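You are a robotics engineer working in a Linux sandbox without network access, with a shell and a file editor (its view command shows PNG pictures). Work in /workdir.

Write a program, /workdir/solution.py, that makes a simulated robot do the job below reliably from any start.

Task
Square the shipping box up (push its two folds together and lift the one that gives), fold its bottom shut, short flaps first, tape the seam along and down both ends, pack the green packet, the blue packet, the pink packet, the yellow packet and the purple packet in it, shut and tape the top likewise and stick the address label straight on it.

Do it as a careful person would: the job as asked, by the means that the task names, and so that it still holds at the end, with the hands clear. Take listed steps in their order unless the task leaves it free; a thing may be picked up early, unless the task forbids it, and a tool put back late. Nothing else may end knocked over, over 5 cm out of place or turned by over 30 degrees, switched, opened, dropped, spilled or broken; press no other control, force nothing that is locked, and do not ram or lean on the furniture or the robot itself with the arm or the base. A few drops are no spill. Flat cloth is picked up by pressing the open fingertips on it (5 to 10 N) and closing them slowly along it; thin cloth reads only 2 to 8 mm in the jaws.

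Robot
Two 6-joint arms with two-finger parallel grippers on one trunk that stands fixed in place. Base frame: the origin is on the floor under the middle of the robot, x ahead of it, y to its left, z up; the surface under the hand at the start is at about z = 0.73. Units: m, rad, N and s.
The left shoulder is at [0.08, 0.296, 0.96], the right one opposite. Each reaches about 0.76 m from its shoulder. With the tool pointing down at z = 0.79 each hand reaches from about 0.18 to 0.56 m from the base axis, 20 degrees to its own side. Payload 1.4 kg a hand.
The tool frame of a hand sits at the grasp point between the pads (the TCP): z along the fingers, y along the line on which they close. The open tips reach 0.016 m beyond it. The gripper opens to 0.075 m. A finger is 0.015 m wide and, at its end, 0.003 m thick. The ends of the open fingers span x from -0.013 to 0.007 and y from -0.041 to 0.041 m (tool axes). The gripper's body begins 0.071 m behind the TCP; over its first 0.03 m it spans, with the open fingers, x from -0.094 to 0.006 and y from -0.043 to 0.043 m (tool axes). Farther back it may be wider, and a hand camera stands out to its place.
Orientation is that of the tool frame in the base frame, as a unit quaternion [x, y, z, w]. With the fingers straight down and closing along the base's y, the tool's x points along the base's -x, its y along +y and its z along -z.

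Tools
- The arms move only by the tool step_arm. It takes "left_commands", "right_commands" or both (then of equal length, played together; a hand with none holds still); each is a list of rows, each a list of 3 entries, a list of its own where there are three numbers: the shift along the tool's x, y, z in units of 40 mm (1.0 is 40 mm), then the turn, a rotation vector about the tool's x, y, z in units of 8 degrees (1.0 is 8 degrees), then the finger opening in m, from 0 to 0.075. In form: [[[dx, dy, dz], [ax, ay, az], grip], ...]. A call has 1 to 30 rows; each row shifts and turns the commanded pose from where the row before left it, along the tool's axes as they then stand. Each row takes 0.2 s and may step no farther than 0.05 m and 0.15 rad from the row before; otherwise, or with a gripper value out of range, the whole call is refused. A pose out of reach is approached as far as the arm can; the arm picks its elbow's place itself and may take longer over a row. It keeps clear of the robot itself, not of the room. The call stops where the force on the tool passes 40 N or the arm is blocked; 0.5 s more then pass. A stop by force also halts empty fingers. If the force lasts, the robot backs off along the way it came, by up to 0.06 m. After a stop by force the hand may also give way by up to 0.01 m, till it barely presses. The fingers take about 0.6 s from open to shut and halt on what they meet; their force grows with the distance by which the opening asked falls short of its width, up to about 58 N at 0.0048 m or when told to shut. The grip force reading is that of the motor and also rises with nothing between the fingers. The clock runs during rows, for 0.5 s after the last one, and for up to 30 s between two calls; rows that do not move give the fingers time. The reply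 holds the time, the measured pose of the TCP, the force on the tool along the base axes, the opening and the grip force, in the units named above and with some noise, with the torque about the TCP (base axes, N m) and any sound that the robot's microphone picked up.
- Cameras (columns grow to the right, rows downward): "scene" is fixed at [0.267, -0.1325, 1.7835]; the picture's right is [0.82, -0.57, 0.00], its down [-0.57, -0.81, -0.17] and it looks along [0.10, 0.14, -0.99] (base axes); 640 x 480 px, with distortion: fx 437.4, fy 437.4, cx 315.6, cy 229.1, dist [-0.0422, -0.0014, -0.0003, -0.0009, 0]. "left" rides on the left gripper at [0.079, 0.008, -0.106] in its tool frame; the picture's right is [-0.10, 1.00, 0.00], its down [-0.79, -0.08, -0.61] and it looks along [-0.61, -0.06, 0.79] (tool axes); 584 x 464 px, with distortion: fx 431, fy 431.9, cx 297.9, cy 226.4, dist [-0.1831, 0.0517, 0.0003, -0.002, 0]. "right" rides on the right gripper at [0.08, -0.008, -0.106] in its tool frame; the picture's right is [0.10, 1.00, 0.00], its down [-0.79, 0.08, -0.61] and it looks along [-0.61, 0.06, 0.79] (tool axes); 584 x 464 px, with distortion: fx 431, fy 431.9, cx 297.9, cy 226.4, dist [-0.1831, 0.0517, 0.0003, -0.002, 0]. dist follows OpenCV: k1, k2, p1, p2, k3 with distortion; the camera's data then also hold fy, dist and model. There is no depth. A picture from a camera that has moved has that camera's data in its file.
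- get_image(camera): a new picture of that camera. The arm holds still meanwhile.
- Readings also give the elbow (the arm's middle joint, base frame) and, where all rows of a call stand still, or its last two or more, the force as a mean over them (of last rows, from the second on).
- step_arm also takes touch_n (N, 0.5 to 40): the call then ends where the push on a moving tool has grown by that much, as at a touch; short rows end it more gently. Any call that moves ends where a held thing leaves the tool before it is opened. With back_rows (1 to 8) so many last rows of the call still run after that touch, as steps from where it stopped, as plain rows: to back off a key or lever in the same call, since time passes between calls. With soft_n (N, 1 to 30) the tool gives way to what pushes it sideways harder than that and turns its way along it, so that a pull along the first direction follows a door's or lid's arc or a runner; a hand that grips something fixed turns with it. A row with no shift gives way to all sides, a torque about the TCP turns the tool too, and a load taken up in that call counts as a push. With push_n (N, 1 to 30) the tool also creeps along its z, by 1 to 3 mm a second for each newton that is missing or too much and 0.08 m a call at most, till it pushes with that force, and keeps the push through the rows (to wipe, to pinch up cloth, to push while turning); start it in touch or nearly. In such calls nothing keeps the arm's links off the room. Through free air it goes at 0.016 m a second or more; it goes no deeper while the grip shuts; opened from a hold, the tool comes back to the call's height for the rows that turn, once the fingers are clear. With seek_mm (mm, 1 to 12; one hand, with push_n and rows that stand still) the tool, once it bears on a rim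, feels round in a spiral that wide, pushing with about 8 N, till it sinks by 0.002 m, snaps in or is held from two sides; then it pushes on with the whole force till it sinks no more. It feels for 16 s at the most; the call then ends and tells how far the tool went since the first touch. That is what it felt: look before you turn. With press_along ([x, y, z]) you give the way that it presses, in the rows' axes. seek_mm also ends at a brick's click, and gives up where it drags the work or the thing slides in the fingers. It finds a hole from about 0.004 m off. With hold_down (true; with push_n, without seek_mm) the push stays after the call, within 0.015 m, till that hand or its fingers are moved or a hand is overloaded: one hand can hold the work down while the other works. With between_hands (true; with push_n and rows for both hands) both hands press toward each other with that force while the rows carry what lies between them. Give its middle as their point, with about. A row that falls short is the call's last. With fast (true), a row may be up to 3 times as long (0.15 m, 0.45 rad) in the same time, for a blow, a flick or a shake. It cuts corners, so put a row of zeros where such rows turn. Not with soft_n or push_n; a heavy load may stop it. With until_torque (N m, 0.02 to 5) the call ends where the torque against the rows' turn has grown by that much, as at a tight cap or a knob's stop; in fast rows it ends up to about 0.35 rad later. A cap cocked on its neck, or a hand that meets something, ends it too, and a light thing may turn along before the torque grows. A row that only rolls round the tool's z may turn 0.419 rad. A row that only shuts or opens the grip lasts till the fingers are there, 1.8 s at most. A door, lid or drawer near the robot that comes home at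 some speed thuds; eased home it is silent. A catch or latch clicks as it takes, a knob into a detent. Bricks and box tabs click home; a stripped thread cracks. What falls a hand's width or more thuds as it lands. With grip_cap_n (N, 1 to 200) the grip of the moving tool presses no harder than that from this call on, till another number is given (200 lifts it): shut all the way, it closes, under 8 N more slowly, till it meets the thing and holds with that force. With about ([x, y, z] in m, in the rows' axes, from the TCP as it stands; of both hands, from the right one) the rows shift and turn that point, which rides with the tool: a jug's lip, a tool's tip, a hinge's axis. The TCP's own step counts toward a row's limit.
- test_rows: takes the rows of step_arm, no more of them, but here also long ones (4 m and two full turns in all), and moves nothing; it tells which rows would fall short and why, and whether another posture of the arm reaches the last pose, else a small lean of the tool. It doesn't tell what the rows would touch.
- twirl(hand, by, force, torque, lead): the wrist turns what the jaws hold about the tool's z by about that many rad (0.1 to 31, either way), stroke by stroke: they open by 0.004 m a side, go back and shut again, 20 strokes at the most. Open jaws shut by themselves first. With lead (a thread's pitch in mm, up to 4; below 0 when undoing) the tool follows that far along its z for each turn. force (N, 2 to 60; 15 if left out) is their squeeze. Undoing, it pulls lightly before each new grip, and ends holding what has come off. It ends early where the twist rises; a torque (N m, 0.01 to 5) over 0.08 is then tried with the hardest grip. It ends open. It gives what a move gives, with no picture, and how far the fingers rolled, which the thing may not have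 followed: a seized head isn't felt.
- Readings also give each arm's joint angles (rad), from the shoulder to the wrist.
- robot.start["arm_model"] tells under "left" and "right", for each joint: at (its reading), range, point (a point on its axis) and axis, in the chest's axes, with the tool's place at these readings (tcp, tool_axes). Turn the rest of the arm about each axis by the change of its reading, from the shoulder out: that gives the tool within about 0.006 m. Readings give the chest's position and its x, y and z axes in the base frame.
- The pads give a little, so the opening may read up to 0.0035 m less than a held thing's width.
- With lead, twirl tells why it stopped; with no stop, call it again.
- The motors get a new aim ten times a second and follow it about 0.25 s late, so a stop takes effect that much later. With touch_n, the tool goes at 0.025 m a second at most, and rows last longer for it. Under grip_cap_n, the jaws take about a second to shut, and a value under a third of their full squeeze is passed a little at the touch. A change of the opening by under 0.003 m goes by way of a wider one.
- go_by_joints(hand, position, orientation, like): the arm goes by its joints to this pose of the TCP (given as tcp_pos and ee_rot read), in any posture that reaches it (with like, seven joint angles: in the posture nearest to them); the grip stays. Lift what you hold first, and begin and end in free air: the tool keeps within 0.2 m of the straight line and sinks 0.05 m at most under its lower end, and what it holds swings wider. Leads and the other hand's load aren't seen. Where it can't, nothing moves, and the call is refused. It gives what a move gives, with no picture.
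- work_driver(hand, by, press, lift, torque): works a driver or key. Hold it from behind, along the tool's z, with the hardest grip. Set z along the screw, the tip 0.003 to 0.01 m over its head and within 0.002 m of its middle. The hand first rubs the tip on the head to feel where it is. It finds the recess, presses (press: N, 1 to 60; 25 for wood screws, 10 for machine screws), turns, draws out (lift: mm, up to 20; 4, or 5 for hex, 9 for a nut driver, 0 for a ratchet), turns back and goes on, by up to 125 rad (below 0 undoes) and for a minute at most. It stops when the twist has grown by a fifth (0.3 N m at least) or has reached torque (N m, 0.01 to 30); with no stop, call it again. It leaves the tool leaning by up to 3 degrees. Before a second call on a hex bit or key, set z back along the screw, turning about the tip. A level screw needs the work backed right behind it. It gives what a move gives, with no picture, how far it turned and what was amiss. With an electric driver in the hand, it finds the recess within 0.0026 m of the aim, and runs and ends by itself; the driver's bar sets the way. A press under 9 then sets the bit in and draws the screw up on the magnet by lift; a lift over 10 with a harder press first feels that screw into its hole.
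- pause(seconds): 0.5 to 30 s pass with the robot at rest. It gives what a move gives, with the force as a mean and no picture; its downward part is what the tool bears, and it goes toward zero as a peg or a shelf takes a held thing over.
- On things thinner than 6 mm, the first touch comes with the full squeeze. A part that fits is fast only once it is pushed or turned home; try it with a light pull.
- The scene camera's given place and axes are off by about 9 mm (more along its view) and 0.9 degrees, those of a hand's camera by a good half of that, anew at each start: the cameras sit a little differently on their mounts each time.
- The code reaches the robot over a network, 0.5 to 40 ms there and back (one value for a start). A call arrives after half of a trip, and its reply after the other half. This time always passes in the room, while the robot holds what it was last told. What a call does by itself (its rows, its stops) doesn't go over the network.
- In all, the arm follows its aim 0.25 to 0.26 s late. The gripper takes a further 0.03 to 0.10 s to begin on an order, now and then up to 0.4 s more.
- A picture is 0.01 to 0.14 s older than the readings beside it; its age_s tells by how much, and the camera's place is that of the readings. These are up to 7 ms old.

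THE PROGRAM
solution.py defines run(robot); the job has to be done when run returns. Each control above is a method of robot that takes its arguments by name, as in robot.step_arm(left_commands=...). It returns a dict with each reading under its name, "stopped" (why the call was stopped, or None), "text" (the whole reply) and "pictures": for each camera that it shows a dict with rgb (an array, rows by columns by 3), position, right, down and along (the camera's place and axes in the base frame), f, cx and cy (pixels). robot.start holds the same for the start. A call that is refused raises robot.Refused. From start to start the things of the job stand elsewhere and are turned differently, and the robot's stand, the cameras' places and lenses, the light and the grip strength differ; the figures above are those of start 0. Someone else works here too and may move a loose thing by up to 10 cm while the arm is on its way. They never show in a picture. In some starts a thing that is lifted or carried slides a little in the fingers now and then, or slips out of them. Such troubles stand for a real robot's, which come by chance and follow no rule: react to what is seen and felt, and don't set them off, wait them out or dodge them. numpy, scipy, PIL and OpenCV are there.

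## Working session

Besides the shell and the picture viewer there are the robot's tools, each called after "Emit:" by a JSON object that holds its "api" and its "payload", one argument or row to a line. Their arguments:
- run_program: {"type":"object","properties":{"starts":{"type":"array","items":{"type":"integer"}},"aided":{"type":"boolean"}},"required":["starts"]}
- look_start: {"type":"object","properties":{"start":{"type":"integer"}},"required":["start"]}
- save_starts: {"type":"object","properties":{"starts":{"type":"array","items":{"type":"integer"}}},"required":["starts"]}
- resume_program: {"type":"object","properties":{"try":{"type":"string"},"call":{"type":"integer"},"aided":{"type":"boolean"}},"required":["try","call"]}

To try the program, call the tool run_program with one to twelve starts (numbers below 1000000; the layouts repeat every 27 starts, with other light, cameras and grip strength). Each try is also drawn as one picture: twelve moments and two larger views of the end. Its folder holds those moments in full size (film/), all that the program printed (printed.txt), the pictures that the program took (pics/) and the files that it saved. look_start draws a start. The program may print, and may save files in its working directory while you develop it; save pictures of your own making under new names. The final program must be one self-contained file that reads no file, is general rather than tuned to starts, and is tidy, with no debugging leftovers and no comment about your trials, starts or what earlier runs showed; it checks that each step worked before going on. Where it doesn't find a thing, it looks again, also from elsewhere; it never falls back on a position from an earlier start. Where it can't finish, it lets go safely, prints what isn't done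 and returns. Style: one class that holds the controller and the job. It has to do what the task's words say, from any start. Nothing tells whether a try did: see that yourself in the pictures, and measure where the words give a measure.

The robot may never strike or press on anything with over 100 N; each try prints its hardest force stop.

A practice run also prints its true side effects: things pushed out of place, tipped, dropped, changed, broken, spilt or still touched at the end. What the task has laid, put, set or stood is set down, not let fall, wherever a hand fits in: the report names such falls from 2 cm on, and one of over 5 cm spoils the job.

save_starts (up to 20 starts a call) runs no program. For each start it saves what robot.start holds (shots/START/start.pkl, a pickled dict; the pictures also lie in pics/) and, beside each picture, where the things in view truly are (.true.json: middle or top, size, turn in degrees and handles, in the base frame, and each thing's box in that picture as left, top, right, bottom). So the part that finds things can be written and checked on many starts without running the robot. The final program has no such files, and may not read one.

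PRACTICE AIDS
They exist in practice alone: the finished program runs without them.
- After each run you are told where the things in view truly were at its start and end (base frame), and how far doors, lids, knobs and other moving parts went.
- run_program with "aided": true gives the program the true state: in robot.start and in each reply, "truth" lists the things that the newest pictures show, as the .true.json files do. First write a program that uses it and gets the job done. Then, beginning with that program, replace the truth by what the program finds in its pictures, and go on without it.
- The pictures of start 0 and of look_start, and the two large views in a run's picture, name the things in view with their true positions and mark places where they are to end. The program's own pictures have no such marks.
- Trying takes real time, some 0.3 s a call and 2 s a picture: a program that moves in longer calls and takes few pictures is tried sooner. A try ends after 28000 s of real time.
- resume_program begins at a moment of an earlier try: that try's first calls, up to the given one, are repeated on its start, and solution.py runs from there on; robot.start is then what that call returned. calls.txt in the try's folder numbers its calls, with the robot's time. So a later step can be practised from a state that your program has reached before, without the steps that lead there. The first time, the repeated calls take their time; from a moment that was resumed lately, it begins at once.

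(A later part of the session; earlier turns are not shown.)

```bash
cd /workdir && cat src/60_gun* src/65_tape*
```

```text
    # ---------------------------------------------------------------- the tape gun

    @staticmethod
    def gun_grasp(lean, backward):
        """The TCP and the tool's axes in the gun's frame."""
        return touch(HANDLE, leaning(lean, 0, 180 * backward))[:2]

    def hold_gun(self, place, tool):
        """Note that the left hand holds the gun, with its TCP and its axes so in the gun's frame."""
        ring = np.array([(np.cos(a), np.sin(a), 0) for a in np.arange(0, 6.28, 0.524)])
        outline = np.vstack([ROLL + ring * ROLL_RADIUS, [(0.1, -0.05, 0), (0.127, -0.026, 0), (-0.02, -0.035, 0)]])
        points = np.vstack([outline + Z * GUN_HEIGHT, outline - Z * GUN_HEIGHT])
        want = np.minimum(BERTH, 0.06 * np.linalg.norm((points - ROLLER)[:, :2], axis=1))
        balls = np.vstack([np.c_[points, 0 * want, want], [(*ROLLER + Z * z, ROLLER_RADIUS, 0) for z in (-0.018, 0.018)],
                           [(u, -0.0175, 0, 0.016, 0.01) for u in (-0.14, -0.11, -0.08)]])
        balls[:, :3] = (balls[:, :3] - place) @ tool
        self.gun_hold, self.holding["left"], self.cargo["left"] = (place, tool), "gun", balls
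        self.load["left"] = (GUN_MASS, (GUN_BALANCE - place) @ tool)

    def gun_way(self, place, rot, point=np.zeros(3), push=np.zeros(3)):
        """The waypoint that brings a point of the held gun to a place, pushing there."""
        arm = rot @ (point - self.gun_hold[0])
        return Way(place - arm, rot @ self.gun_hold[1], 0.0, np.r_[push, cross(arm, push)])

    def gun_pose(self):
        place, tool = self.pose("left")
        rot = tool @ self.gun_hold[1].T
        return place - rot @ self.gun_hold[0], rot

    def plan_grasps(self, *grasps, floor=-np.inf):
        """The route through grasps of the gun, each from above; they are given as its pose, a lean and whether it is backward."""
        route = [Way(centre + rot @ place + Z * height, rot @ tool, 0.05)
                 for (centre, rot), *grasp in grasps for place, tool in [self.gun_grasp(*grasp)] for height in (0.07, 0.0)]
        return self.rate("left", route, [self.blocks(but=["gun"])] * len(route), None, floor)

    def take_gun(self, choice):
        """Grasp the gun by its handle and lift it."""
        self.approach("gun", left=choice)
        centre, rot = self.things["gun"]
        self.move(0.08, left=choice.route[1])
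        self.fingers(5, left=0.0)
        self.check(0.015 < self.state["left_finger_gap"] < 0.028, "the fingers have missed the gun's handle")
        place, tool = self.pose("left")
        place, tool = rot.T @ (place - centre), rot.T @ tool
        self.hold_gun(np.array([place[0], HANDLE[1], place[2]]), axes(tool[:, 2] * [1, 0, 1], Y * tool[1, 1]))
        self.move(0.05, left=self.gun_way(centre + Z * 0.05, rot))

    def lay_gun(self, centre, rot):
        self.travel("left", self.posture("left", *self.gun_way(centre + Z * 0.05, rot)[:2]), speed=0.15)
        self.move(0.06, left=self.gun_way(centre + Z * 0.012, rot))
        self.move(0.02, left=self.gun_way(centre - Z * 0.002, rot))
        centre, rot = self.gun_pose()
        self.things["gun"] = np.r_[centre[:2], HEIGHTS["gun"]], about(Z, heading(rot[:, 0]))
        self.let_go("left")
        self.fingers(2, left=0.0)
        self.fingers(4, left=0.05)
        place, tool = self.target("left")
        self.move(0.08, left=Way(place + Z * 0.07, tool))

    def stow_gun(self, left_of):
        """See that the gun lies to the left of a line and, if that can be, so that the hand can take it backward for taping."""
        def outline(pose):
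            return self.edge_points(placed(SOLIDS["gun"], *pose), 0.025)[0]

        def pose(x, y, yaw):
            centre, rot = np.array([x, 0.0, HEIGHTS["gun"]]), about(Z, yaw)
            return centre + Y * (left_of + y - outline((centre, rot))[:, 1].min()), rot

        def judge(backward, floor, lean, *values):
            there = pose(*values)
            room = min(self.clearance(placed(SOLIDS["gun"], *there), ["gun"]), (outline(there)[:, 0].min() - self.edge) / BERTH)
            score, route, path = self.plan_grasps((here, lean, False), (there, lean, False), *[(there, BACKWARD_LEAN, True)] * backward,
                                                  floor=np.inf if room < floor else floor)
            return min(score, room), route, path

        here = self.things["gun"]
        clear = outline(here)[:, 1].min() > left_of - 0.025
        if clear and self.plan_grasps((here, BACKWARD_LEAN, True))[0] > 0.5:
            return
        for backward in (True, False)[:1 if clear else 2]:
            choice = self.best_of(partial(judge, backward), [0, 0.33, 0, -100], [45, 0.58, 0.08, 30], [20, 0.48, 0, -30], 400)
            if choice.score > 0.5:
                self.take_gun(choice)
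                self.lay_gun(*pose(*choice.values[1:]))
                return
        self.check(clear, "there is no place for the gun")

    def return_gun(self):
        """Put the gun back where it lay."""
        def judge(floor, lean):
            return self.plan_grasps((self.things["gun"], lean, False), (self.gun_home, lean, False), floor=floor)

        def off():
            return [np.linalg.norm(part) for part in (self.things["gun"][0] - self.gun_home[0], turn_of(self.things["gun"][1] @ self.gun_home[1].T))]

        for _ in range(3):
            self.take_stock("gun")
            if np.all(np.less(off(), (0.02, 0.2))):
                return
            self.take_gun(self.best_of(judge, [0], [45], [20], 30))
            self.lay_gun(*self.gun_home)
        raise Setback("the gun doesn't get back to its place")

    # ---------------------------------------------------------------- taping

    def roller_way(self, along, height, tilt, normal=0.0, force=0.0):
        """The gun, nose down and tilted, with its roller on a point of the box; the surface's normal is turned from upright."""
        middle, frame = self.seam()
        outward = frame @ about(Y, normal) @ Z
        rot = frame @ about(Y, -tilt) @ np.column_stack([-Z, -X, Y])
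        return self.gun_way(middle + frame @ [along, 0, height] + outward * ROLLER_RADIUS, rot, ROLLER, -outward * force)

    def tape_route(self):
        """The gun's poses from the near wall over the top to the far wall, the cut and the way back."""
        tail = TAILS[self.upper_end()]
        return [self.roller_way(*place) for place in (
            (-END - 0.014, -tail, 0, -90), (-END, -tail, 0, -90), (-END, 0.008, 0, -90), (-END + 0.03, 0, 0), (-0.06, 0, 0),
            (0, 0, -10), (0.06, 0, -25), (0.085, 0, LAST_TILT), (END + 0.015, 0, LAST_TILT), (END, -tail, LAST_TILT, 90),
            (END + 0.02, -tail, CUT_TILT, 90), (END + 0.02, 0.015, CUT_TILT, 90))]

    def tape_room(self):
        """How much room the gun and its arm would have to tape the box where it stands."""
        with self.supposing(self.with_flaps([0, 1, 2, 3], 90), True):
            route = self.tape_route()
            return self.rate("left", route, [self.blocks()] * len(route))[0]

    def gun_sweep(self, part):
        """The balls that the left arm and the gun fill on a part of the taping route."""
        with self.supposing(self.box, True):
            return np.vstack([self.body("left", self.inverse("left", *way[:2]), 0.022) for way in self.tape_route()[part]])

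    def plan_hold(self):
        """A way for the right hand to hold the box down beside the gun's track."""
        middle, frame = self.seam()

        def route(along, *angles):
            return [self.astride(middle + frame @ [along, -0.062, height], *angles) for height in (0.025, 0.002)]

        return self.choose("right", route, [-0.04, 40, 30], [0.03, 110, 70], [self.blocks(self.with_flaps([0, 1, 2, 3], 90))] * 2,
                           [self.gun_sweep(slice(4, None))] * 2, first=[-0.03, 85, 35])

    def roller(self):
        """Where the roller's axle is, along the seam, across it and above it."""
        (middle, frame), (centre, rot) = self.seam(), self.gun_pose()
        return (centre + rot @ ROLLER - middle) @ frame

    def roll_tape(self, speed, *places):
        """Roll through places on the box. Returns what was heard: tape rips off the roll, and a strip ends with a snap."""
        self.sounds = []
        self.move(speed, left=[self.roller_way(*place) for place in places])
        return self.sounds

    def tape_seam(self):
        """Roll the tape up the near wall, along the seam and down the far wall, and cut it. The right hand holds the box."""
        tail, hold = TAILS[self.upper_end()], self.plan_hold()
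        self.travel("left", self.posture("left", *self.tape_route()[0][:2]), speed=0.15)
        near = self.roll_tape(0.03, (-END, -tail, 0, -90), (-END, -tail, 0, -90, WALL_PRESS))
        near += self.roll_tape(0.04, (-END, -0.01, 0, -90, WALL_PRESS), (-END, 0.008, 0, -90, 2.5))
        self.check(self.roller()[0] > -END, "the roller didn't get onto the box")
        top = self.roll_tape(0.05, (-END + 0.03, 0, 0, 0, TOP_PRESS), (-0.06, 0, 0, 0, TOP_PRESS))
        self.check("rip" in top, "the tape doesn't take")
        self.springy = False
        place, tool = self.target("right")
        self.move(0.12, right=[Way(place, tool), Way(place + Z * 0.02, tool), hold.route[0], self.bear_down("right", hold.route[1], 12)])
        top += self.roll_tape(0.05, (0, 0, -10, 0, TOP_PRESS), (0.06, 0, -25, 0, TOP_PRESS), (0.085, 0, LAST_TILT, 0, TOP_PRESS))
        lead = self.roller()[0] - 0.085
        top += self.roll_tape(0.04, (END - lead, 0, LAST_TILT, 0, TOP_PRESS), (END + 0.012 - lead, 0, LAST_TILT, 0, 4.5))
        self.check(self.roller()[2] < 0.003, "the roller didn't get over the far edge")
        far = self.roll_tape(0.04, (END, -0.02, LAST_TILT, 90), (END, -0.02, LAST_TILT, 90, WALL_PRESS), (END, -tail, LAST_TILT, 90, WALL_PRESS))
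        self.roll_tape(0.04, (END, -tail, CUT_TILT, 90, 2.0))
        self.move(0.08, left=self.tape_route()[-2:])
        self.move(0.12, right=hold.route[::-1])
        return "rip" in near and "rip" in far and top.count("rip") >= 6 and "snap" not in top

    def seal(self):
        """Shut the long flaps of the upper end over the short ones and tape them."""
        self.fold_short()
        choices = self.bring_box([0.3, 0.03, 15], [0.47, 0.22, 50], ((0.39, 0.06, 25), (0.433, 0.09, 30))[self.upper_end()],
                                 self.tape_room, lambda: dict(self.plan_long(), hold=self.plan_hold()))
        self.stow_gun(self.box.centre[1] + 0.32)
        self.fold_long({hand: choices[hand] for hand in ("right", "left")})
        self.take_gun(Choice(*self.plan_grasps((self.things["gun"], BACKWARD_LEAN, True)), None))
        whole = self.tape_seam()
        self.lay_gun(*self.things["gun"])
        self.check(whole, "the tape has a gap")
```

```bash
cd /workdir && cat src/70_pack* src/75_label* src/80_job*
```

```text
    # ---------------------------------------------------------------- packing

    def plan_pick(self, name, hand, pose, tries=100):
        """The best grasp across a packet's width, as upright as may be."""
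        (centre, rot), (_, width, height) = pose, PACKETS[name]

        def route(spin, lean, off, side):
            tool = rot @ about(Z, spin + off) @ leaning(lean, side)
            point = centre + Z * (height / 2 - BITE) + tool[:, 2] * [0.008, 0.008, 0]
            return [touch(point + Z * up, tool, width + 0.022) for up in (0.045, 0.0)]

        scenes = [self.blocks(but=[name])] * 2
        return max((self.choose(hand, partial(route, spin), [-35, -18, -12], [52, 18, 12], scenes, first=[0, 0, 0],
                                tries=tries, cost=np.array([0.003, 0.005, 0.01])) for spin in (0, 180)),
                   key=lambda choice: choice.score)

    def plan_place(self, name, hand):
        """A way down into the box that ends with the packet's lowest edge on its slot, or as little above it as the hand allows."""
        (middle, frame), (_, width, height), (*slot, turned) = self.seam(), PACKETS[name], SLOTS[name]

        def route(spin, lean, side, yaw, across, hover, first_lean, first_side, *entry):
            lying = frame @ about(Z, turned + yaw)
            tool, first = (lying @ about(X, s) @ about(Y, -a) @ leaning(0, 0, spin) for a, s in ((lean, side), (first_lean, first_side)))
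            edge = -Y * np.sign(side) * width / 2
            point = edge + about(X, side) @ (Z * (height - BITE) - edge) + X * 0.008 * np.sin(np.radians(lean))
            down, over = self.inside(*np.add(slot, [0, across, hover])) + lying @ point, middle + frame @ [*entry, FLAP + 0.05]
            twist = turn_of(first.T @ tool)
            return [touch(over + (down - over) * share, first @ turn(twist * min(1.0, 1.5 * share)), width + 0.008)
                    for share in (0, 0.25, 0.5, 0.78, 1)]

        most = np.array([45, 28, 8, 0.004, 0.012, 45, 40, 0.06, 0.04])
        return max((self.choose(hand, partial(route, spin), -most * (np.arange(9) != 4), most, first=np.zeros(9), tries=800,
                                cost=np.array([0.001, 0.003, 0.005, 10, 5, 0.0005, 0.0005, 0.3, 0.3])) for spin in (0, 180)),
                   key=lambda choice: choice.score)

    def drag(self, name, places):
        """Press on a packet and draw it to where one of the hands that have a way into the box can grasp it."""
        (centre, rot), half, scene = self.things[name], np.array(PACKETS[name]) / 2, self.blocks(but=[name])
        outline = np.array([(u, v, 0.5) for u in (-1, -0.5, 0, 0.5, 1) for v in (-1, 0, 1)]) * half @ rot.T + centre

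        def free(shift):
            gaps = [self.gaps(outline + shift * share, scene).min() for share in np.linspace(0, 1, 7)]
            return min(gaps) > min(0.012, gaps[0] - 0.001) and centre[0] + shift[0] > self.edge + 0.05

        def route(shift, u, v, spin, yaw, lean, last_lean):
            point = centre + rot @ [u, v, half[2]]
            return [touch(point + shift * share + Z * up, about(Z, yaw) @ about(Y, 180 - lean - (last_lean - lean) * share) @ about(Z, spin),
                          0.0, -Z * push)
                    for share, up, push in ((0, 0.025, 0), (0, 0.003, 0), (0, 0.001, 3.5), (0.5, 0.001, 3.5), (1, 0.001, 3.5), (1, 0.025, 0))]

        shifts = [about(Z, yaw) @ X * length for length in (0.04, 0.08, 0.12, 0.17) for yaw in range(0, 360, 20)]
        shifts = [shift for shift in shifts if shift[0] < 0.05 and free(shift)]
        worth = [max(self.plan_pick(name, hand, (centre + shift, rot), tries=24).score for hand in places) - np.linalg.norm(shift)
                 for shift in shifts]
        plans = []
        for k in np.argsort(worth)[::-1][:12]:
            for hand in HANDS:
                ahead = heading(centre - ARM_ROOT * [1, SIDE[hand], 1])
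                plan = self.choose(hand, partial(route, shifts[k]), [-0.6 * half[0], -0.4 * half[1], -180, ahead - 60, 0, 0],
                                   [0.6 * half[0], 0.4 * half[1], 180, ahead + 60, 65, 65], tries=250, cost=np.array([4, 8, 0, 0, 0, 0]))
                plans.append((min(plan.score, 0.6), worth[k], hand, plan, shifts[k]))
            if max(plan[0] for plan in plans) >= 0.6:
                break
        score, _, hand, plan, shift = max(plans, key=lambda plan: plan[:2], default=(0,) * 5)
        self.check(score > 0.25, "the %s packet is out of reach" % name)
        self.approach(name, **{hand: plan})
        self.move(0.025, **{hand: plan.route[1:3]})
        self.move(0.06, **{hand: plan.route[3:5] + [plan.route[4]._replace(push=np.zeros(3)), plan.route[5]]})
        self.things[name] = (centre + shift, rot)
        self.take_stock(name)

    def grasp(self, name, hand, pick):
        """Grasp a packet and lift it."""
        self.approach(name, **{hand: pick})
        self.move(0.06, **{hand: pick.route[1]})
        self.fingers(3, dict(grip_cap_n=22), **{hand: 0.0})
        self.check(abs(self.state[hand + "_finger_gap"] - PACKETS[name][1]) < 0.008, "the fingers have missed the %s packet" % name)
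        (centre, rot), (tcp, tool) = self.things[name], self.pose(hand)
        corners = np.array([(u, v, w) for u in (-1, 0, 1) for v in (-1, 1) for w in (-1, 1)]) * PACKETS[name] / 2 @ rot.T + centre
        self.holding[hand], self.way_back = name, pick
        self.cargo[hand] = np.c_[(corners - tcp) @ tool, np.zeros((len(corners), 2))]
        self.move(0.08, **{hand: pick.route[0]._replace(opening=0.0)})

    def set_down(self, hand, place):
        """Set a packet down along a route, and open the fingers. The loosened jaws let it turn flat as it lands."""
        self.travel(hand, place.path[0])
        way_in = [way._replace(opening=0.0) for way in place.route]
        self.move(0.12, **{hand: way_in[:-1]})
        self.move(0.04, 1, dict(grip_cap_n=4), **{hand: way_in[-1]})
        self.let_go(hand)
        self.move(0.1, 2, dict(grip_cap_n=200), **{hand: place.route[-1]})

    def shove(self, hand, tool):
        """Push the first packet against the near wall, where the hand can't set it down, by opening the fingers beside it."""
        for part in ([(0.008, 0.048, None), (-0.03, 0.048, 0.0)], [(-0.03, 0.017, 0.0), (-0.015, 0.017, 0.03), (-0.008, 0.017, OPEN)]):
            self.move(0.06, 1, **{hand: [touch(self.inside(0, across, height), tool, opening) for across, height, opening in part]})

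    def in_box(self, name):
        return np.all(np.abs((self.things[name][0] - self.box.centre) @ self.box.rot)[:2] < (LENGTH / 2, WIDTH / 2))

    def pack_room(self):
        """How well the box stands for packing: across the robot's front, where both hands reach down into it."""
        off = np.abs([self.box.centre[0] - 0.355, self.box.centre[1] - 0.09, heading(self.seam()[1][:, 0]) - 79]) / [0.03, 0.06, 8]
        return 1.5 - 0.5 * off.max()

    def fetch(self, name):
        """Carry a packet from the table into its slot, with whichever hand does it best."""
        places = {hand: self.plan_place(name, hand) for hand in HANDS}
        places = {hand: place for hand, place in places.items() if place.score > 0.35}
        self.check(places, "there is no way into the box for the %s packet" % name)
        for _ in range(4):
            picks = {hand: self.plan_pick(name, hand, self.things[name]) for hand in places}
            hand = max(picks, key=lambda hand: min(picks[hand].score, places[hand].score + 0.2))
            if picks[hand].score > 0.5:
                break
            self.drag(name, places)
        self.travel(OTHER[hand], PARK)
        self.grasp(name, hand, picks[hand])
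        self.set_down(hand, places[hand])
        along, across, height, turned = SLOTS[name]
        if name == "green":
            self.shove(hand, places[hand].route[-1].rot)
            across = (WIDTH - PACKETS[name][1]) / 2 - 0.002
        self.things[name] = self.inside(along, across, height + PACKETS[name][2] / 2), self.seam()[1] @ about(Z, turned)
        self.move(0.14, **{hand: places[hand].route[-2::-1]})

    def pack(self, name):
        """See a packet into the box."""
        self.take_stock()
        if not self.packed and not self.in_box(name):
            self.bring_box([0.32, 0.05, 68], [0.4, 0.2, 90], (0.35, 0.09, 80), self.pack_room, self.plan_short)
        if name in self.lost:
            self.take_stock(name)
        if not self.in_box(name):
            self.fetch(name)
        self.take_stock(name)
        self.check(self.in_box(name), "the %s packet isn't in the box" % name)
        centre, rot = self.things.pop(name)
        self.packed[name] = (self.box.rot.T @ (centre - self.box.centre), self.box.rot.T @ rot)

    # ---------------------------------------------------------------- the label

    @staticmethod
    def nip(point, frame, pitch, opening):
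        """The jaws one above the other, pitched down along the frame's x, with the lower fingertip on a point."""
        tool = frame @ about(Y, 90 + pitch) @ about(Z, -90)
        return touch(point + tool[:, 1] * np.sign(tool[2, 1]) * opening / 2, tool, opening)

    def take_label(self):
        """Pinch the end that overhangs the feeder and peel the label off."""
        centre, rot = self.things["label"]

        def route(pitch):
            return [self.nip(centre + rot @ [along - LABEL[0] / 2, 0, height], rot, pitch, opening) for along, height, opening in (
                (-0.025, -0.018, 0.045), (PINCH - 0.002, -0.02, 0.045), (PINCH - 0.001, -0.004, 0.02), (PINCH - 0.001, -0.002, 0.0),
                (PINCH + 0.02, 0.07, 0.0), (PINCH + 0.02, 0.13, 0.0))]

        choice = self.choose("right", route, [38], [72], [self.blocks(but=["label"])] * 6, first=[40], tries=40, cost=0.01)
        self.approach("label", right=choice)
        self.move(0.035, 3, right=choice.route[1:4])
        self.move(0.05, right=choice.route[4:])
        self.travel("right", PARK, speed=0.15)
        self.check(not self.locate("label", [self.look("scene")], self.things["label"], 0.01).sure, "the label is still on its feeder")
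        self.fixed += placed(SOLIDS["label"][:1], *self.things.pop("label"))
        self.holding["right"] = "label"

    def stick_label(self):
        """Lay the label on a long flap, free end first, press it down, let go and pat it all over. Returns its pose."""
        (middle, frame), free = self.seam(), LABEL[0] - PINCH

        def laying(spot, pitch):
            return [self.nip(spot + frame @ (X * (LABEL[0] / 2 - back) - about(Y, angle) @ X * free + Z * up), frame, pitch, opening)
                    for angle, back, up, opening in ((55, 0, 0.04, 0), (55, 0, 0, 0), (40, 0, 0, 0), (25, 0, 0, 0), (8, 0, 0, 0),
                                                     (8, 0, 0, 0.016), (8, 0.035, 0, 0.016), (8, 0.05, 0.05, 0.016))]

        def patting(spot, *angles):
            return [touch(spot + frame @ [along, 0, up], frame @ leaning(*angles), 0.04)
                    for along in (0.03, 0.0, -0.025, -0.045, 0.045) for up in (0.025, 0.001)]

        plans = []
        for side in (1, -1):
            spot = middle + frame @ Y * side * 0.041
            lay = self.choose("right", partial(laying, spot), [36], [52], first=[40], tries=12, cost=0.02)
            pat = self.choose("left", partial(patting, spot), [-30, -45, -15], [30, 10, 15], first=[-10, -10, 0], cost=0.003,
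                              others=[self.body("right", lay.path[5], 0.016)] * 2 + [None] * 8, tries=100)
            plans.append((min(lay.score, pat.score, 0.7) + 0.05 * side, spot, lay, pat))
        _, spot, lay, pat = max(plans, key=lambda plan: plan[0])
        self.approach("box", right=lay)
        self.move(0.04, right=lay.route[1:5])
        self.travel("left", pat.path[0], 0.04)
        for k, (over, on) in enumerate(zip(pat.route[::2], pat.route[1::2])):
            self.move(0.1, left=over)
            self.move(0.04, 1, left=[on, self.bear_down("left", on, 6)])
            if k == 0:
                self.let_go("right")
                self.things["label"] = spot, frame
                self.move(0.05, 3, right=lay.route[5])
                self.move(0.05, right=lay.route[6:])
                self.travel("right", PARK)
            self.move(0.06, left=[on, over])

    def label_box(self):
        """Stick the label on the box's top, and see that it lies there straight."""
        self.take_stock()
        if "label" in self.things and not self.in_box("label"):
            self.take_label()
        if self.holding["right"]:
            self.stick_label()
        self.take_stock("label")
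        self.check(self.in_box("label") and abs(self.things["label"][1][:, 0] @ self.box.rot[:, 1]) < 0.15, "the label isn't straight on the box")

    # ---------------------------------------------------------------- the job

    def recover(self):
        """Take the strain off the arms, draw them back, put down what they still hold and park them."""
        for hand, name in self.holding.items():
            if name in self.things and self.state[hand + "_finger_gap"] < 0.01:
                self.lost.add(name)
                self.let_go(hand)
        with suppress(Setback):
            self.send({hand: [(self.joints(hand), 0.0 if self.holding[hand] else max(self.state[hand + "_finger_gap"] + 0.008, 0.02)
                               if self.state[hand + "_finger_gap"] < 0.06 else OPEN, np.zeros(6))] * 5 for hand in HANDS}, grip_cap_n=200)
        for hand in HANDS:
            place, rot = self.target(hand)
            if np.abs(self.goal[hand] - PARK).max() > 0.1:
                with suppress(Setback):
                    self.move(0.08, **{hand: Way(place - rot[:, 2] * 0.025 + Z * 0.02, rot)})
        if self.springy:
            self.box, self.springy = self.with_flaps(LONG, 40), False
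        for hand in sorted(HANDS, key=lambda hand: self.holding[hand] is not None):
            if self.holding[hand] == "gun":
                self.lay_gun(*self.things["gun"])
            elif self.holding[hand] in PACKETS:
                self.set_down(hand, self.way_back)
            self.travel(hand, PARK)

    def attempt(self, title, step):
        """Carry out a step; after a setback, recover and try it again. Returns whether it worked."""
        for count in range(TRIES):
            try:
                if count:
                    self.recover()
                step()
                return True
            except Setback as trouble:
                print("%s: %s" % (title, trouble))
        with suppress(Setback):
            self.recover()
        return False

    def work(self):
        steps = [("finding the things", self.get_bearings), ("squaring the box", self.stand_on_top), ("sealing the bottom", self.seal),
                 ("turning the box over", self.turn_over), *(("packing the %s packet" % name, partial(self.pack, name)) for name in PACKETS),
                 ("sealing the top", self.seal), ("sticking the label", self.label_box)]
        while steps and self.attempt(*steps[0]):
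            del steps[0]
        if self.gun_home and not self.attempt("putting the gun back", self.return_gun):
            steps.append(("putting the gun back", None))
        self.attempt("clearing the hands", self.park)
        print("Not done: " + ", ".join(title for title, _ in steps) if steps else "The box is packed, taped and labelled.")


def run(robot):
    BoxPacker(robot).work()
```

```bash
cd /workdir && cat dev/harness.py dev/mk.py dev/dry.py dev/mkworlds.py
```

```text
# ======================= development harness =======================
import pickle, time, base64, zlib, traceback, copy, sys
np.set_printoptions(precision=3,suppress=True,linewidth=200)
DEV=[]; DRY=False
TN=dict(green='green packet',blue='blue packet',pink='pink packet',yellow='yellow packet',purple='purple packet',label='address label',gun='red tape gun')
WALLS=('left','right','front','back')
def plain(v):
    if isinstance(v,(Box,Way,Choice)): return (type(v).__name__,)+tuple(plain(x) for x in v)
    if isinstance(v,list): return [plain(x) for x in v]
    return copy.deepcopy(v)
def unplain(v):
    if isinstance(v,tuple) and len(v) and isinstance(v[0],str) and v[0] in('Box','Way','Choice'): return globals()[v[0]](*[unplain(x) for x in v[1:]])
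    if isinstance(v,list): return [unplain(x) for x in v]
    return v
def kabsch(A,B):
    a,b=A.mean(0),B.mean(0); U,_,Vt=np.linalg.svd((B-b).T@(A-a)); R=U@np.diag([1,1,np.linalg.det(U@Vt)])@Vt; return R,b-R@a
def fit_truth(T,last=None):
    sk=[t['now'] if k!='back wall' else 180-t['now'] for k,t in T.items() if k.endswith(' wall')]
    sk=np.mean(sk) if sk else last.skew
    fl=np.zeros((2,4)) if last is None else last.flaps.copy()
    for e,en in enumerate(('bottom','top')):
        for i,w in enumerate(WALLS):
            if f'{w} {en} flap' in T: fl[e,i]=T[f'{w} {en} flap']['now']
    P=BoxPacker.panels(Box(np.zeros(3),np.eye(3),sk,fl)); A=[];B=[]
    for i,w in enumerate(WALLS):
        k='shipping box' if w=='front' else w+' wall'
        if k in T: A.append(P[i][0]); B.append(T[k]['centre'])
        for e,en in enumerate(('bottom','top')):
            t=T.get(f'{w} {en} flap')
            if t: c,R,h=P[4+4*e+i]; A+=[c,c-R[:,1]*h[1]]; B+=[t['centre'],t['pivot']]
    R,t=kabsch(np.array(A),np.array(B))
    return Box(t,R,sk,fl)
class Spy:
    def __init__(s,robot,dev): s.r=robot; s.start=robot.start; s.Refused=robot.Refused; s.dev=dev
    def __getattr__(s,name):
        def call(**kw):
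            r=getattr(s.r,name)(**kw); s.dev.heard(name,kw,r); return r
        return call
class Dev(BoxPacker):
    SKIP=('robot','state','records','out','T','cpu','random')
    def __init__(s,robot,saved=None):
        DEV[:]=[s]; s.records=[]; s.out=open('log.txt','w'); s.T={}; s.calls=0; s.K=None; s.tbox=None; s.done=0; s.cpu=time.process_time(); s.summary=[]
        if saved and 'calls' in saved:
            s.robot=Spy(robot,s); s.random=np.random.default_rng(0); s.state=robot.start if 'left_tcp_pos' in robot.start else saved['state']
        else: BoxPacker.__init__(s,Spy(robot,s))
        s.__dict__.update({k:unplain(v) for k,v in (saved or {}).items() if k not in s.SKIP})
        s.resumed=s.done; s.done=0; s.see(robot.start)
    def snapshot(s,skip=()): return {k:plain(v) for k,v in s.__dict__.items() if k not in s.SKIP+skip}
    def see(s,r):
        for t in r.get('truth') or []: s.T[t['name'].replace('shipping box ','')]=dict(t,call=s.calls)
    def say(s,*a): print('#%d'%s.calls,*a,file=s.out,flush=True)
    def heard(s,name,kw,r):
        s.calls+=1; s.see(r)
        s.records.append(dict(n=s.calls,name=name,kw=kw,reply={k:v for k,v in r.items() if k!='pictures'},snap=None if DRY else s.snapshot(('lens','cargo','way_back','summary'))))
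        if 'left_tcp_pos' in r and name!='test_rows':
            s.state=r; o='%.1f'%r['clock']
            if DRY: return
            for h in HANDS:
                if h+'_commands' in kw or kw.get('hand')==h:
                    p,R=s.pose(h); g,G=s.target(h)
                    o+=' |%s %s e%s %.1fd F%s g%.1f/%.0f'%(h[0],p.round(3),((p-g)*1000).round(0),np.degrees(np.linalg.norm(turn_of(R@G.T))),s.effort(h).round(0),r[h+'_finger_gap']*1000,r[h+'_finger_force'])
            extra=[l for l in r['text'].split('\n') if not l.startswith(('clock','left_','right_','chest','left joints','right joints','stops so far'))]
            f=sys._getframe(2); names=[]
            while f and len(names)<2:
                if f.f_code.co_name not in('send','move','swing','move_both','fingers','call','wrapped','roll_tape','resync'): names.append(f.f_code.co_name)
                f=f.f_back
            s.say(' ',names[0],o,r['stopped'] or '',' '.join(extra))
            if s.K and 'travel' not in names: s.truths(names[0])
    def look(s,name):
        v=BoxPacker.look(s,name)
        cv2.imwrite('v%04d_%s.png'%(s.calls,name),v['rgb'][:,:,::-1])
        s.records[-1]['view']={k:x for k,x in v.items() if k not in('rgb','clear')}; v['n']=s.calls
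        return v
    def true_box(s):
        T={k:t for k,t in s.T.items() if t['call']==s.calls}
        if sum('flap' in k for k in T)<2: return None
        b=fit_truth(T,s.tbox); s.tbox=b; K,t=s.K
        return b._replace(centre=K.T@(b.centre-t),rot=K.T@b.rot)
    def true_thing(s,name):
        t=s.T.get(TN[name]); K,sh=s.K
        return t and t['call']==s.calls and (K.T@(np.array(t['centre'])-sh),t['yaw']-heading(K[:,0]),t['tilt'])
    def truths(s,where):
        b=s.true_box(); o=''
        if b:
            o='box %s d%s rot%s skew %.0f %s'%(b.centre.round(3),((b.centre-s.box.centre)*1000).round(0),np.degrees(turn_of(b.rot@s.box.rot.T)).round(0),b.skew,' '.join('%.0f'%a for a in b.flaps[s.upper_end()]))
        for h,n in s.holding.items():
            t=n and s.true_thing(n)
            if t and n=='gun':
                c,G=s.gun_pose(); o+=' gun slip %s'%((t[0]-c)@G*1000).round(0)
                if where=='tape_seam': o+=' roller %s'%(s.roller()*1000).round(0)
            elif t: p,R=s.pose(h); o+=' %s in hand %s yaw %.0f tilt %.0f'%(n,((t[0]-p)@R*1000).round(0),t[1],t[2])
        if where in('set_down','shove','fetch','stick_label','take_stock'):
            for n in (*PACKETS,'label'):
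                t=s.true_thing(n)
                if t and b and np.all(np.abs((t[0]-b.centre)@b.rot)[:2]<(0.13,0.1)) and (n=='label' or where!='stick_label'):
                    F=s.seam()[1]; o+=' %s%s %.0f/%.0f'%(n[:2],((t[0]-np.r_[b.centre[:2],FLOOR])@F*1000).round(0),(t[1]-heading(F[:,0])+90)%180-90,t[2])
        if o: s.say('      T',o)
    def mark(s,name):
        d=s.snapshot(); d['state']={k:v for k,v in s.state.items() if k!='pictures'}
        pickle.dump(d,open('ck_%s.pkl'%name,'wb'))
    def attempt(s,title,step):
        if s.done<s.resumed: s.done+=1; return True
        if s.done>=STOP: raise KeyboardInterrupt
        s.mark('%02d'%s.done); s.say('STEP',s.done,title,'t=%.0f cpu=%.0f'%(s.state['clock'],time.process_time()-s.cpu))
        def run():
            try: step()
            except Setback as e:
                s.say('SETBACK',e,' < '.join(f.name for f in traceback.extract_tb(e.__traceback__)[::-1] if f.name not in('wrapped','check','run')))
                if DRY: raise KeyboardInterrupt
                raise
        ok=BoxPacker.attempt(s,title,run); s.done+=1
        if not DRY: pickle.dump(s.records,open('rec.pkl','wb'))
        return ok
    def get_bearings(s):
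        BoxPacker.get_bearings(s)
        s.say('edge %.3f'%s.edge,'leaflet',(s.fixed[2][0]-s.fixed[2][1]@[0,0,0.17]),'box',s.box.centre,'%.0f'%(heading(s.box.rot[:,0])-90),{k:v[0][:2].round(2).tolist() for k,v in s.things.items()})
        N=[k for k in s.things if TN[k] in s.T]
        if len(N)>3:
            A=np.array([s.things[k][0] for k in N]); B=np.array([s.T[TN[k]]['centre'] for k in N]); A[:,2]=B[:,2]=0
            s.K=kabsch(np.vstack([A,A+Z]),np.vstack([B,B+Z])); s.say('frame yaw %.1f'%heading(s.K[0][:,0]),'errors',(np.linalg.norm(A@s.K[0].T+s.K[1]-B,axis=1)*1000).round(1))
    def locate(s,name,views,expected,reach,searched=None):
        f=BoxPacker.locate(s,name,views,expected,reach,searched)
        if name=='box' or len(views)>1 or reach>0.02 or (not f.sure and f.seen>0.25) or np.linalg.norm(f.pose[0]-expected[0])>0.005:
            e=''
            if s.K and name!='box':
                t=s.true_thing(name)
                if t: e='err %s %.0f'%(((f.pose[0]-t[0])*1000).round(0),(heading(f.pose[1][:,0])-t[1]+45)%90-45)
            elif s.K:
                b=s.true_box()
                if b: e='err %s rot%s skew %.0f/%.0f'%(((f.pose[0]-b.centre)*1000).round(0),np.degrees(turn_of(f.pose.rot@b.rot.T)).round(0),f.pose.skew,b.skew)
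            s.say('    see',name,len(views),reach,'SURE' if f.sure else 'no','merit %.2f seen %.2f'%f[1:3],'off',((f.pose[0]-expected[0])*1000).round(0),e)
        return f
    def take_stock(s,name='box'):
        BoxPacker.take_stock(s,name)
        if s.K: s.truths('take_stock')
    def approach(s,name,**c):
        s.say('APPROACH',sys._getframe(1).f_code.co_name,name,*['%s %.2f %s'%(h,x.score,'' if x.values is None else x.values.round(2)) for h,x in c.items()])
        s.summary.append((sys._getframe(1).f_code.co_name,min(x.score for x in c.values())))
        BoxPacker.approach(s,name,**c)
    def find_spot(s,*a):
        t=time.process_time(); r=BoxPacker.find_spot(s,*a); s.say('SPOT',sys._getframe(1).f_code.co_name,'%.2f'%r[0],r[1],'room %.2f'%a[0](*r[1]),{h:round(float(c.score),2) for h,c in r[2].items()},'%.1fs'%(time.process_time()-t))
        s.summary.append(('spot',r[0])); return r
    def bend(s,hand,pair):
        r=BoxPacker.bend(s,hand,pair); s.say('    bend',hand,'%.0f'%r); return r
def run(robot):
    saved=pickle.loads(zlib.decompress(base64.b64decode(SAVED))) if SAVED else None
    if saved and 'calls' not in saved: saved=saved.get(tuple(np.round(robot.start['pictures']['scene']['position'],3)))
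    d=Dev(robot,saved)
    try: main(d)
    except KeyboardInterrupt: pass
    except Exception: print(traceback.format_exc()[-700:]); d.say(traceback.format_exc())
    finally:
        d.say('END t=%.0f cpu=%.0f'%(d.state['clock'],time.process_time()-d.cpu)); d.mark('end'); pickle.dump(d.records,open('rec.pkl','wb'))
STOP=99
def main(d): d.work()
#!/usr/bin/env python3
"""mk.py [exp.py] [runs/X/ck_NN.pkl | runs/X@call] [stop=N] | final"""
import sys,glob,pickle,base64,zlib
src=''.join(open(f).read() for f in sorted(glob.glob('/workdir/src/*.py')))
saved=''; extra=''
for a in sys.argv[1:]:
    if a.endswith('.py'): extra+=open(a).read()
    elif a.startswith('stop='): extra+='\nSTOP=%s\n'%a[5:]
    elif a!='final':
        if '@' in a:
            R,n=a.split('@'); n=int(n); d=pickle.load(open(R+'/ck_end.pkl','rb')); rec=[r for r in pickle.load(open(R+'/rec.pkl','rb')) if r['n']<=n]
            d.update(rec[-1]['snap']); d['state']=[x for x in rec if 'left_tcp_pos' in x['reply']][-1]['reply']
        else: d=pickle.load(open(a,'rb'))
        saved=base64.b64encode(zlib.compress(pickle.dumps(d))).decode(); print('resume at call',d['calls'])
if 'final' not in sys.argv: src=src.split('\n\ndef run(robot)')[0]+open('/workdir/dev/harness.py').read()+extra+'\nSAVED=%r\n'%saved
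compile(src,'s','exec'); open('/workdir/solution.py','w').write(src)
#!/usr/bin/env python3
"""dry.py [-v] layouts... : the whole job with an ideal fake robot and no perception; worlds from dev/worlds/N.pkl"""
import sys,os,pickle,glob,time
os.environ['OMP_NUM_THREADS']=os.environ['OPENBLAS_NUM_THREADS']='1'
import numpy as np
exec(compile(''.join(open(f).read() for f in sorted(glob.glob('/workdir/src/*.py')))+open('/workdir/dev/harness.py').read(),'sol','exec'))
DRY=True
class Fake:
    Refused=ValueError
    def __init__(s,start): s.start=start; s.t=0
    def reply(s):
        d=DEV[0]; r=dict(s.start,text='',stopped=None,clock=s.t,heard='rip, rip, rip')
        for h in HANDS: r[h+'_joint angles']=list(np.insert(d.goal[h],2,0)); r[h+'_finger_gap']=d.grip[h]
        return r
    def step_arm(s,**k):
        s.t+=0.5+0.2*max(len(k.get(h+'_commands',[])) for h in HANDS); return s.reply()
    def pause(s,seconds): s.t+=seconds; return s.reply()
class Dry(Dev):
    def take_stock(s,name='box'): s.maybe=[]; s.park()
    def confirm(s,*a): pass
    def look(s,*a): pass
    def locate(s,*a): return Sighting(False,0,1,None)
    def mark(s,n): Dev.mark(s,'%d_%s'%(s.layout,n))
    def check(s,c,t):
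        if not c and not any(w in t for w in('missed','roller')): raise Setback(t)
def dry(i,first=1,seed=0):
    os.makedirs('/tmp/dry',exist_ok=True); os.chdir('/tmp/dry')
    start=pickle.load(open('/workdir/shots/0/start.pkl','rb')); f=Fake(start); d=Dry(f); d.out=open('log%d.txt'%i,'w')
    W=pickle.load(open(f'/workdir/dev/worlds/{i}.pkl' if first==1 else f'ck_{i}_{first:02d}.pkl','rb'))
    d.__dict__.update({k:unplain(v) for k,v in W.items() if k in d.__dict__ and k not in d.SKIP}); d.layout=i; d.resumed=first; d.done=0; d.K=None; d.summary=[]; d.random=np.random.default_rng(seed)
    d.state=f.reply(); t=time.process_time()
    try: d.work()
    except KeyboardInterrupt: pass
    except Exception: print(traceback.format_exc())
    d.mark('end')
    bad=[l.strip() for l in open('log%d.txt'%i) if 'SETBACK' in l]
    print('%2d'%i,'step',d.done,'%.0fs cpu %.0f'%(f.t,time.process_time()-t),'low:',' '.join('%s=%.2f'%x for x in d.summary if x[1]<0.6),*bad,flush=True)
if __name__=='__main__':
    A=[a for a in sys.argv[1:] if '=' not in a]; O=dict(a.split('=') for a in sys.argv[1:] if '=' in a)
    STOP=int(O.get('stop',99)); TRIES=1
    import builtins; _p=builtins.print
    def print(*a,**k):
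        if not(a and isinstance(a[0],str) and a[0].startswith('The box is')): _p(*a,**k)
    for i in (map(int,A) if A else range(int(O.get('half',0)),27,2 if 'half' in O else 1)): dry(i,int(O.get('first',1)),int(O.get('seed',0)))
exec(open('/workdir/dev/core.py').read())
def plain(v): return ('Box',)+tuple(v) if isinstance(v,Box) else v
for i in range(27):
    b=offline(i); T=truth(i)
    for h in HANDS: b.aim[h]=b.goal[h]=PARK.copy()
    t=T['shipping box']; F=about(Z,t['yaw']+90); c=np.array(t['centre'])+F@[0,-0.085,0]; b.box=b.lying_box(*c[:2],t['yaw']+90)
    for k,n in TN.items():
        if n in T: b.things[k]=(np.r_[T[n]['centre'][:2],HEIGHTS[k]],about(Z,T[n]['yaw']+(90 if k=='label' else 0)))
    if 'gun' not in b.things: b.things['gun']=(np.r_[(c+F@[0.055,0.31,0])[:2],HEIGHTS['gun']],about(Z,10+t['yaw']+90))
    foot=np.mean([b.things[k][0][0] for k in('green','blue','pink')])+0.085; b.edge=max(foot-0.48,0.18)
    R=about(Y,30); b.fixed.append((np.array([foot,0.1,TABLE])+R@[0.003,0,0.17],R,np.array([0.003,0.33,0.17])))
    b.fixed.append((np.array([b.edge-0.23,0.77,0.5]),UPRIGHT,np.array([0.2,0.3,0.47]))); b.gun_home=b.things['gun']
    pickle.dump({k:plain(v) for k,v in b.__dict__.items() if k not in('robot','state')},open(f'/workdir/dev/worlds/{i}.pkl','wb'))
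```

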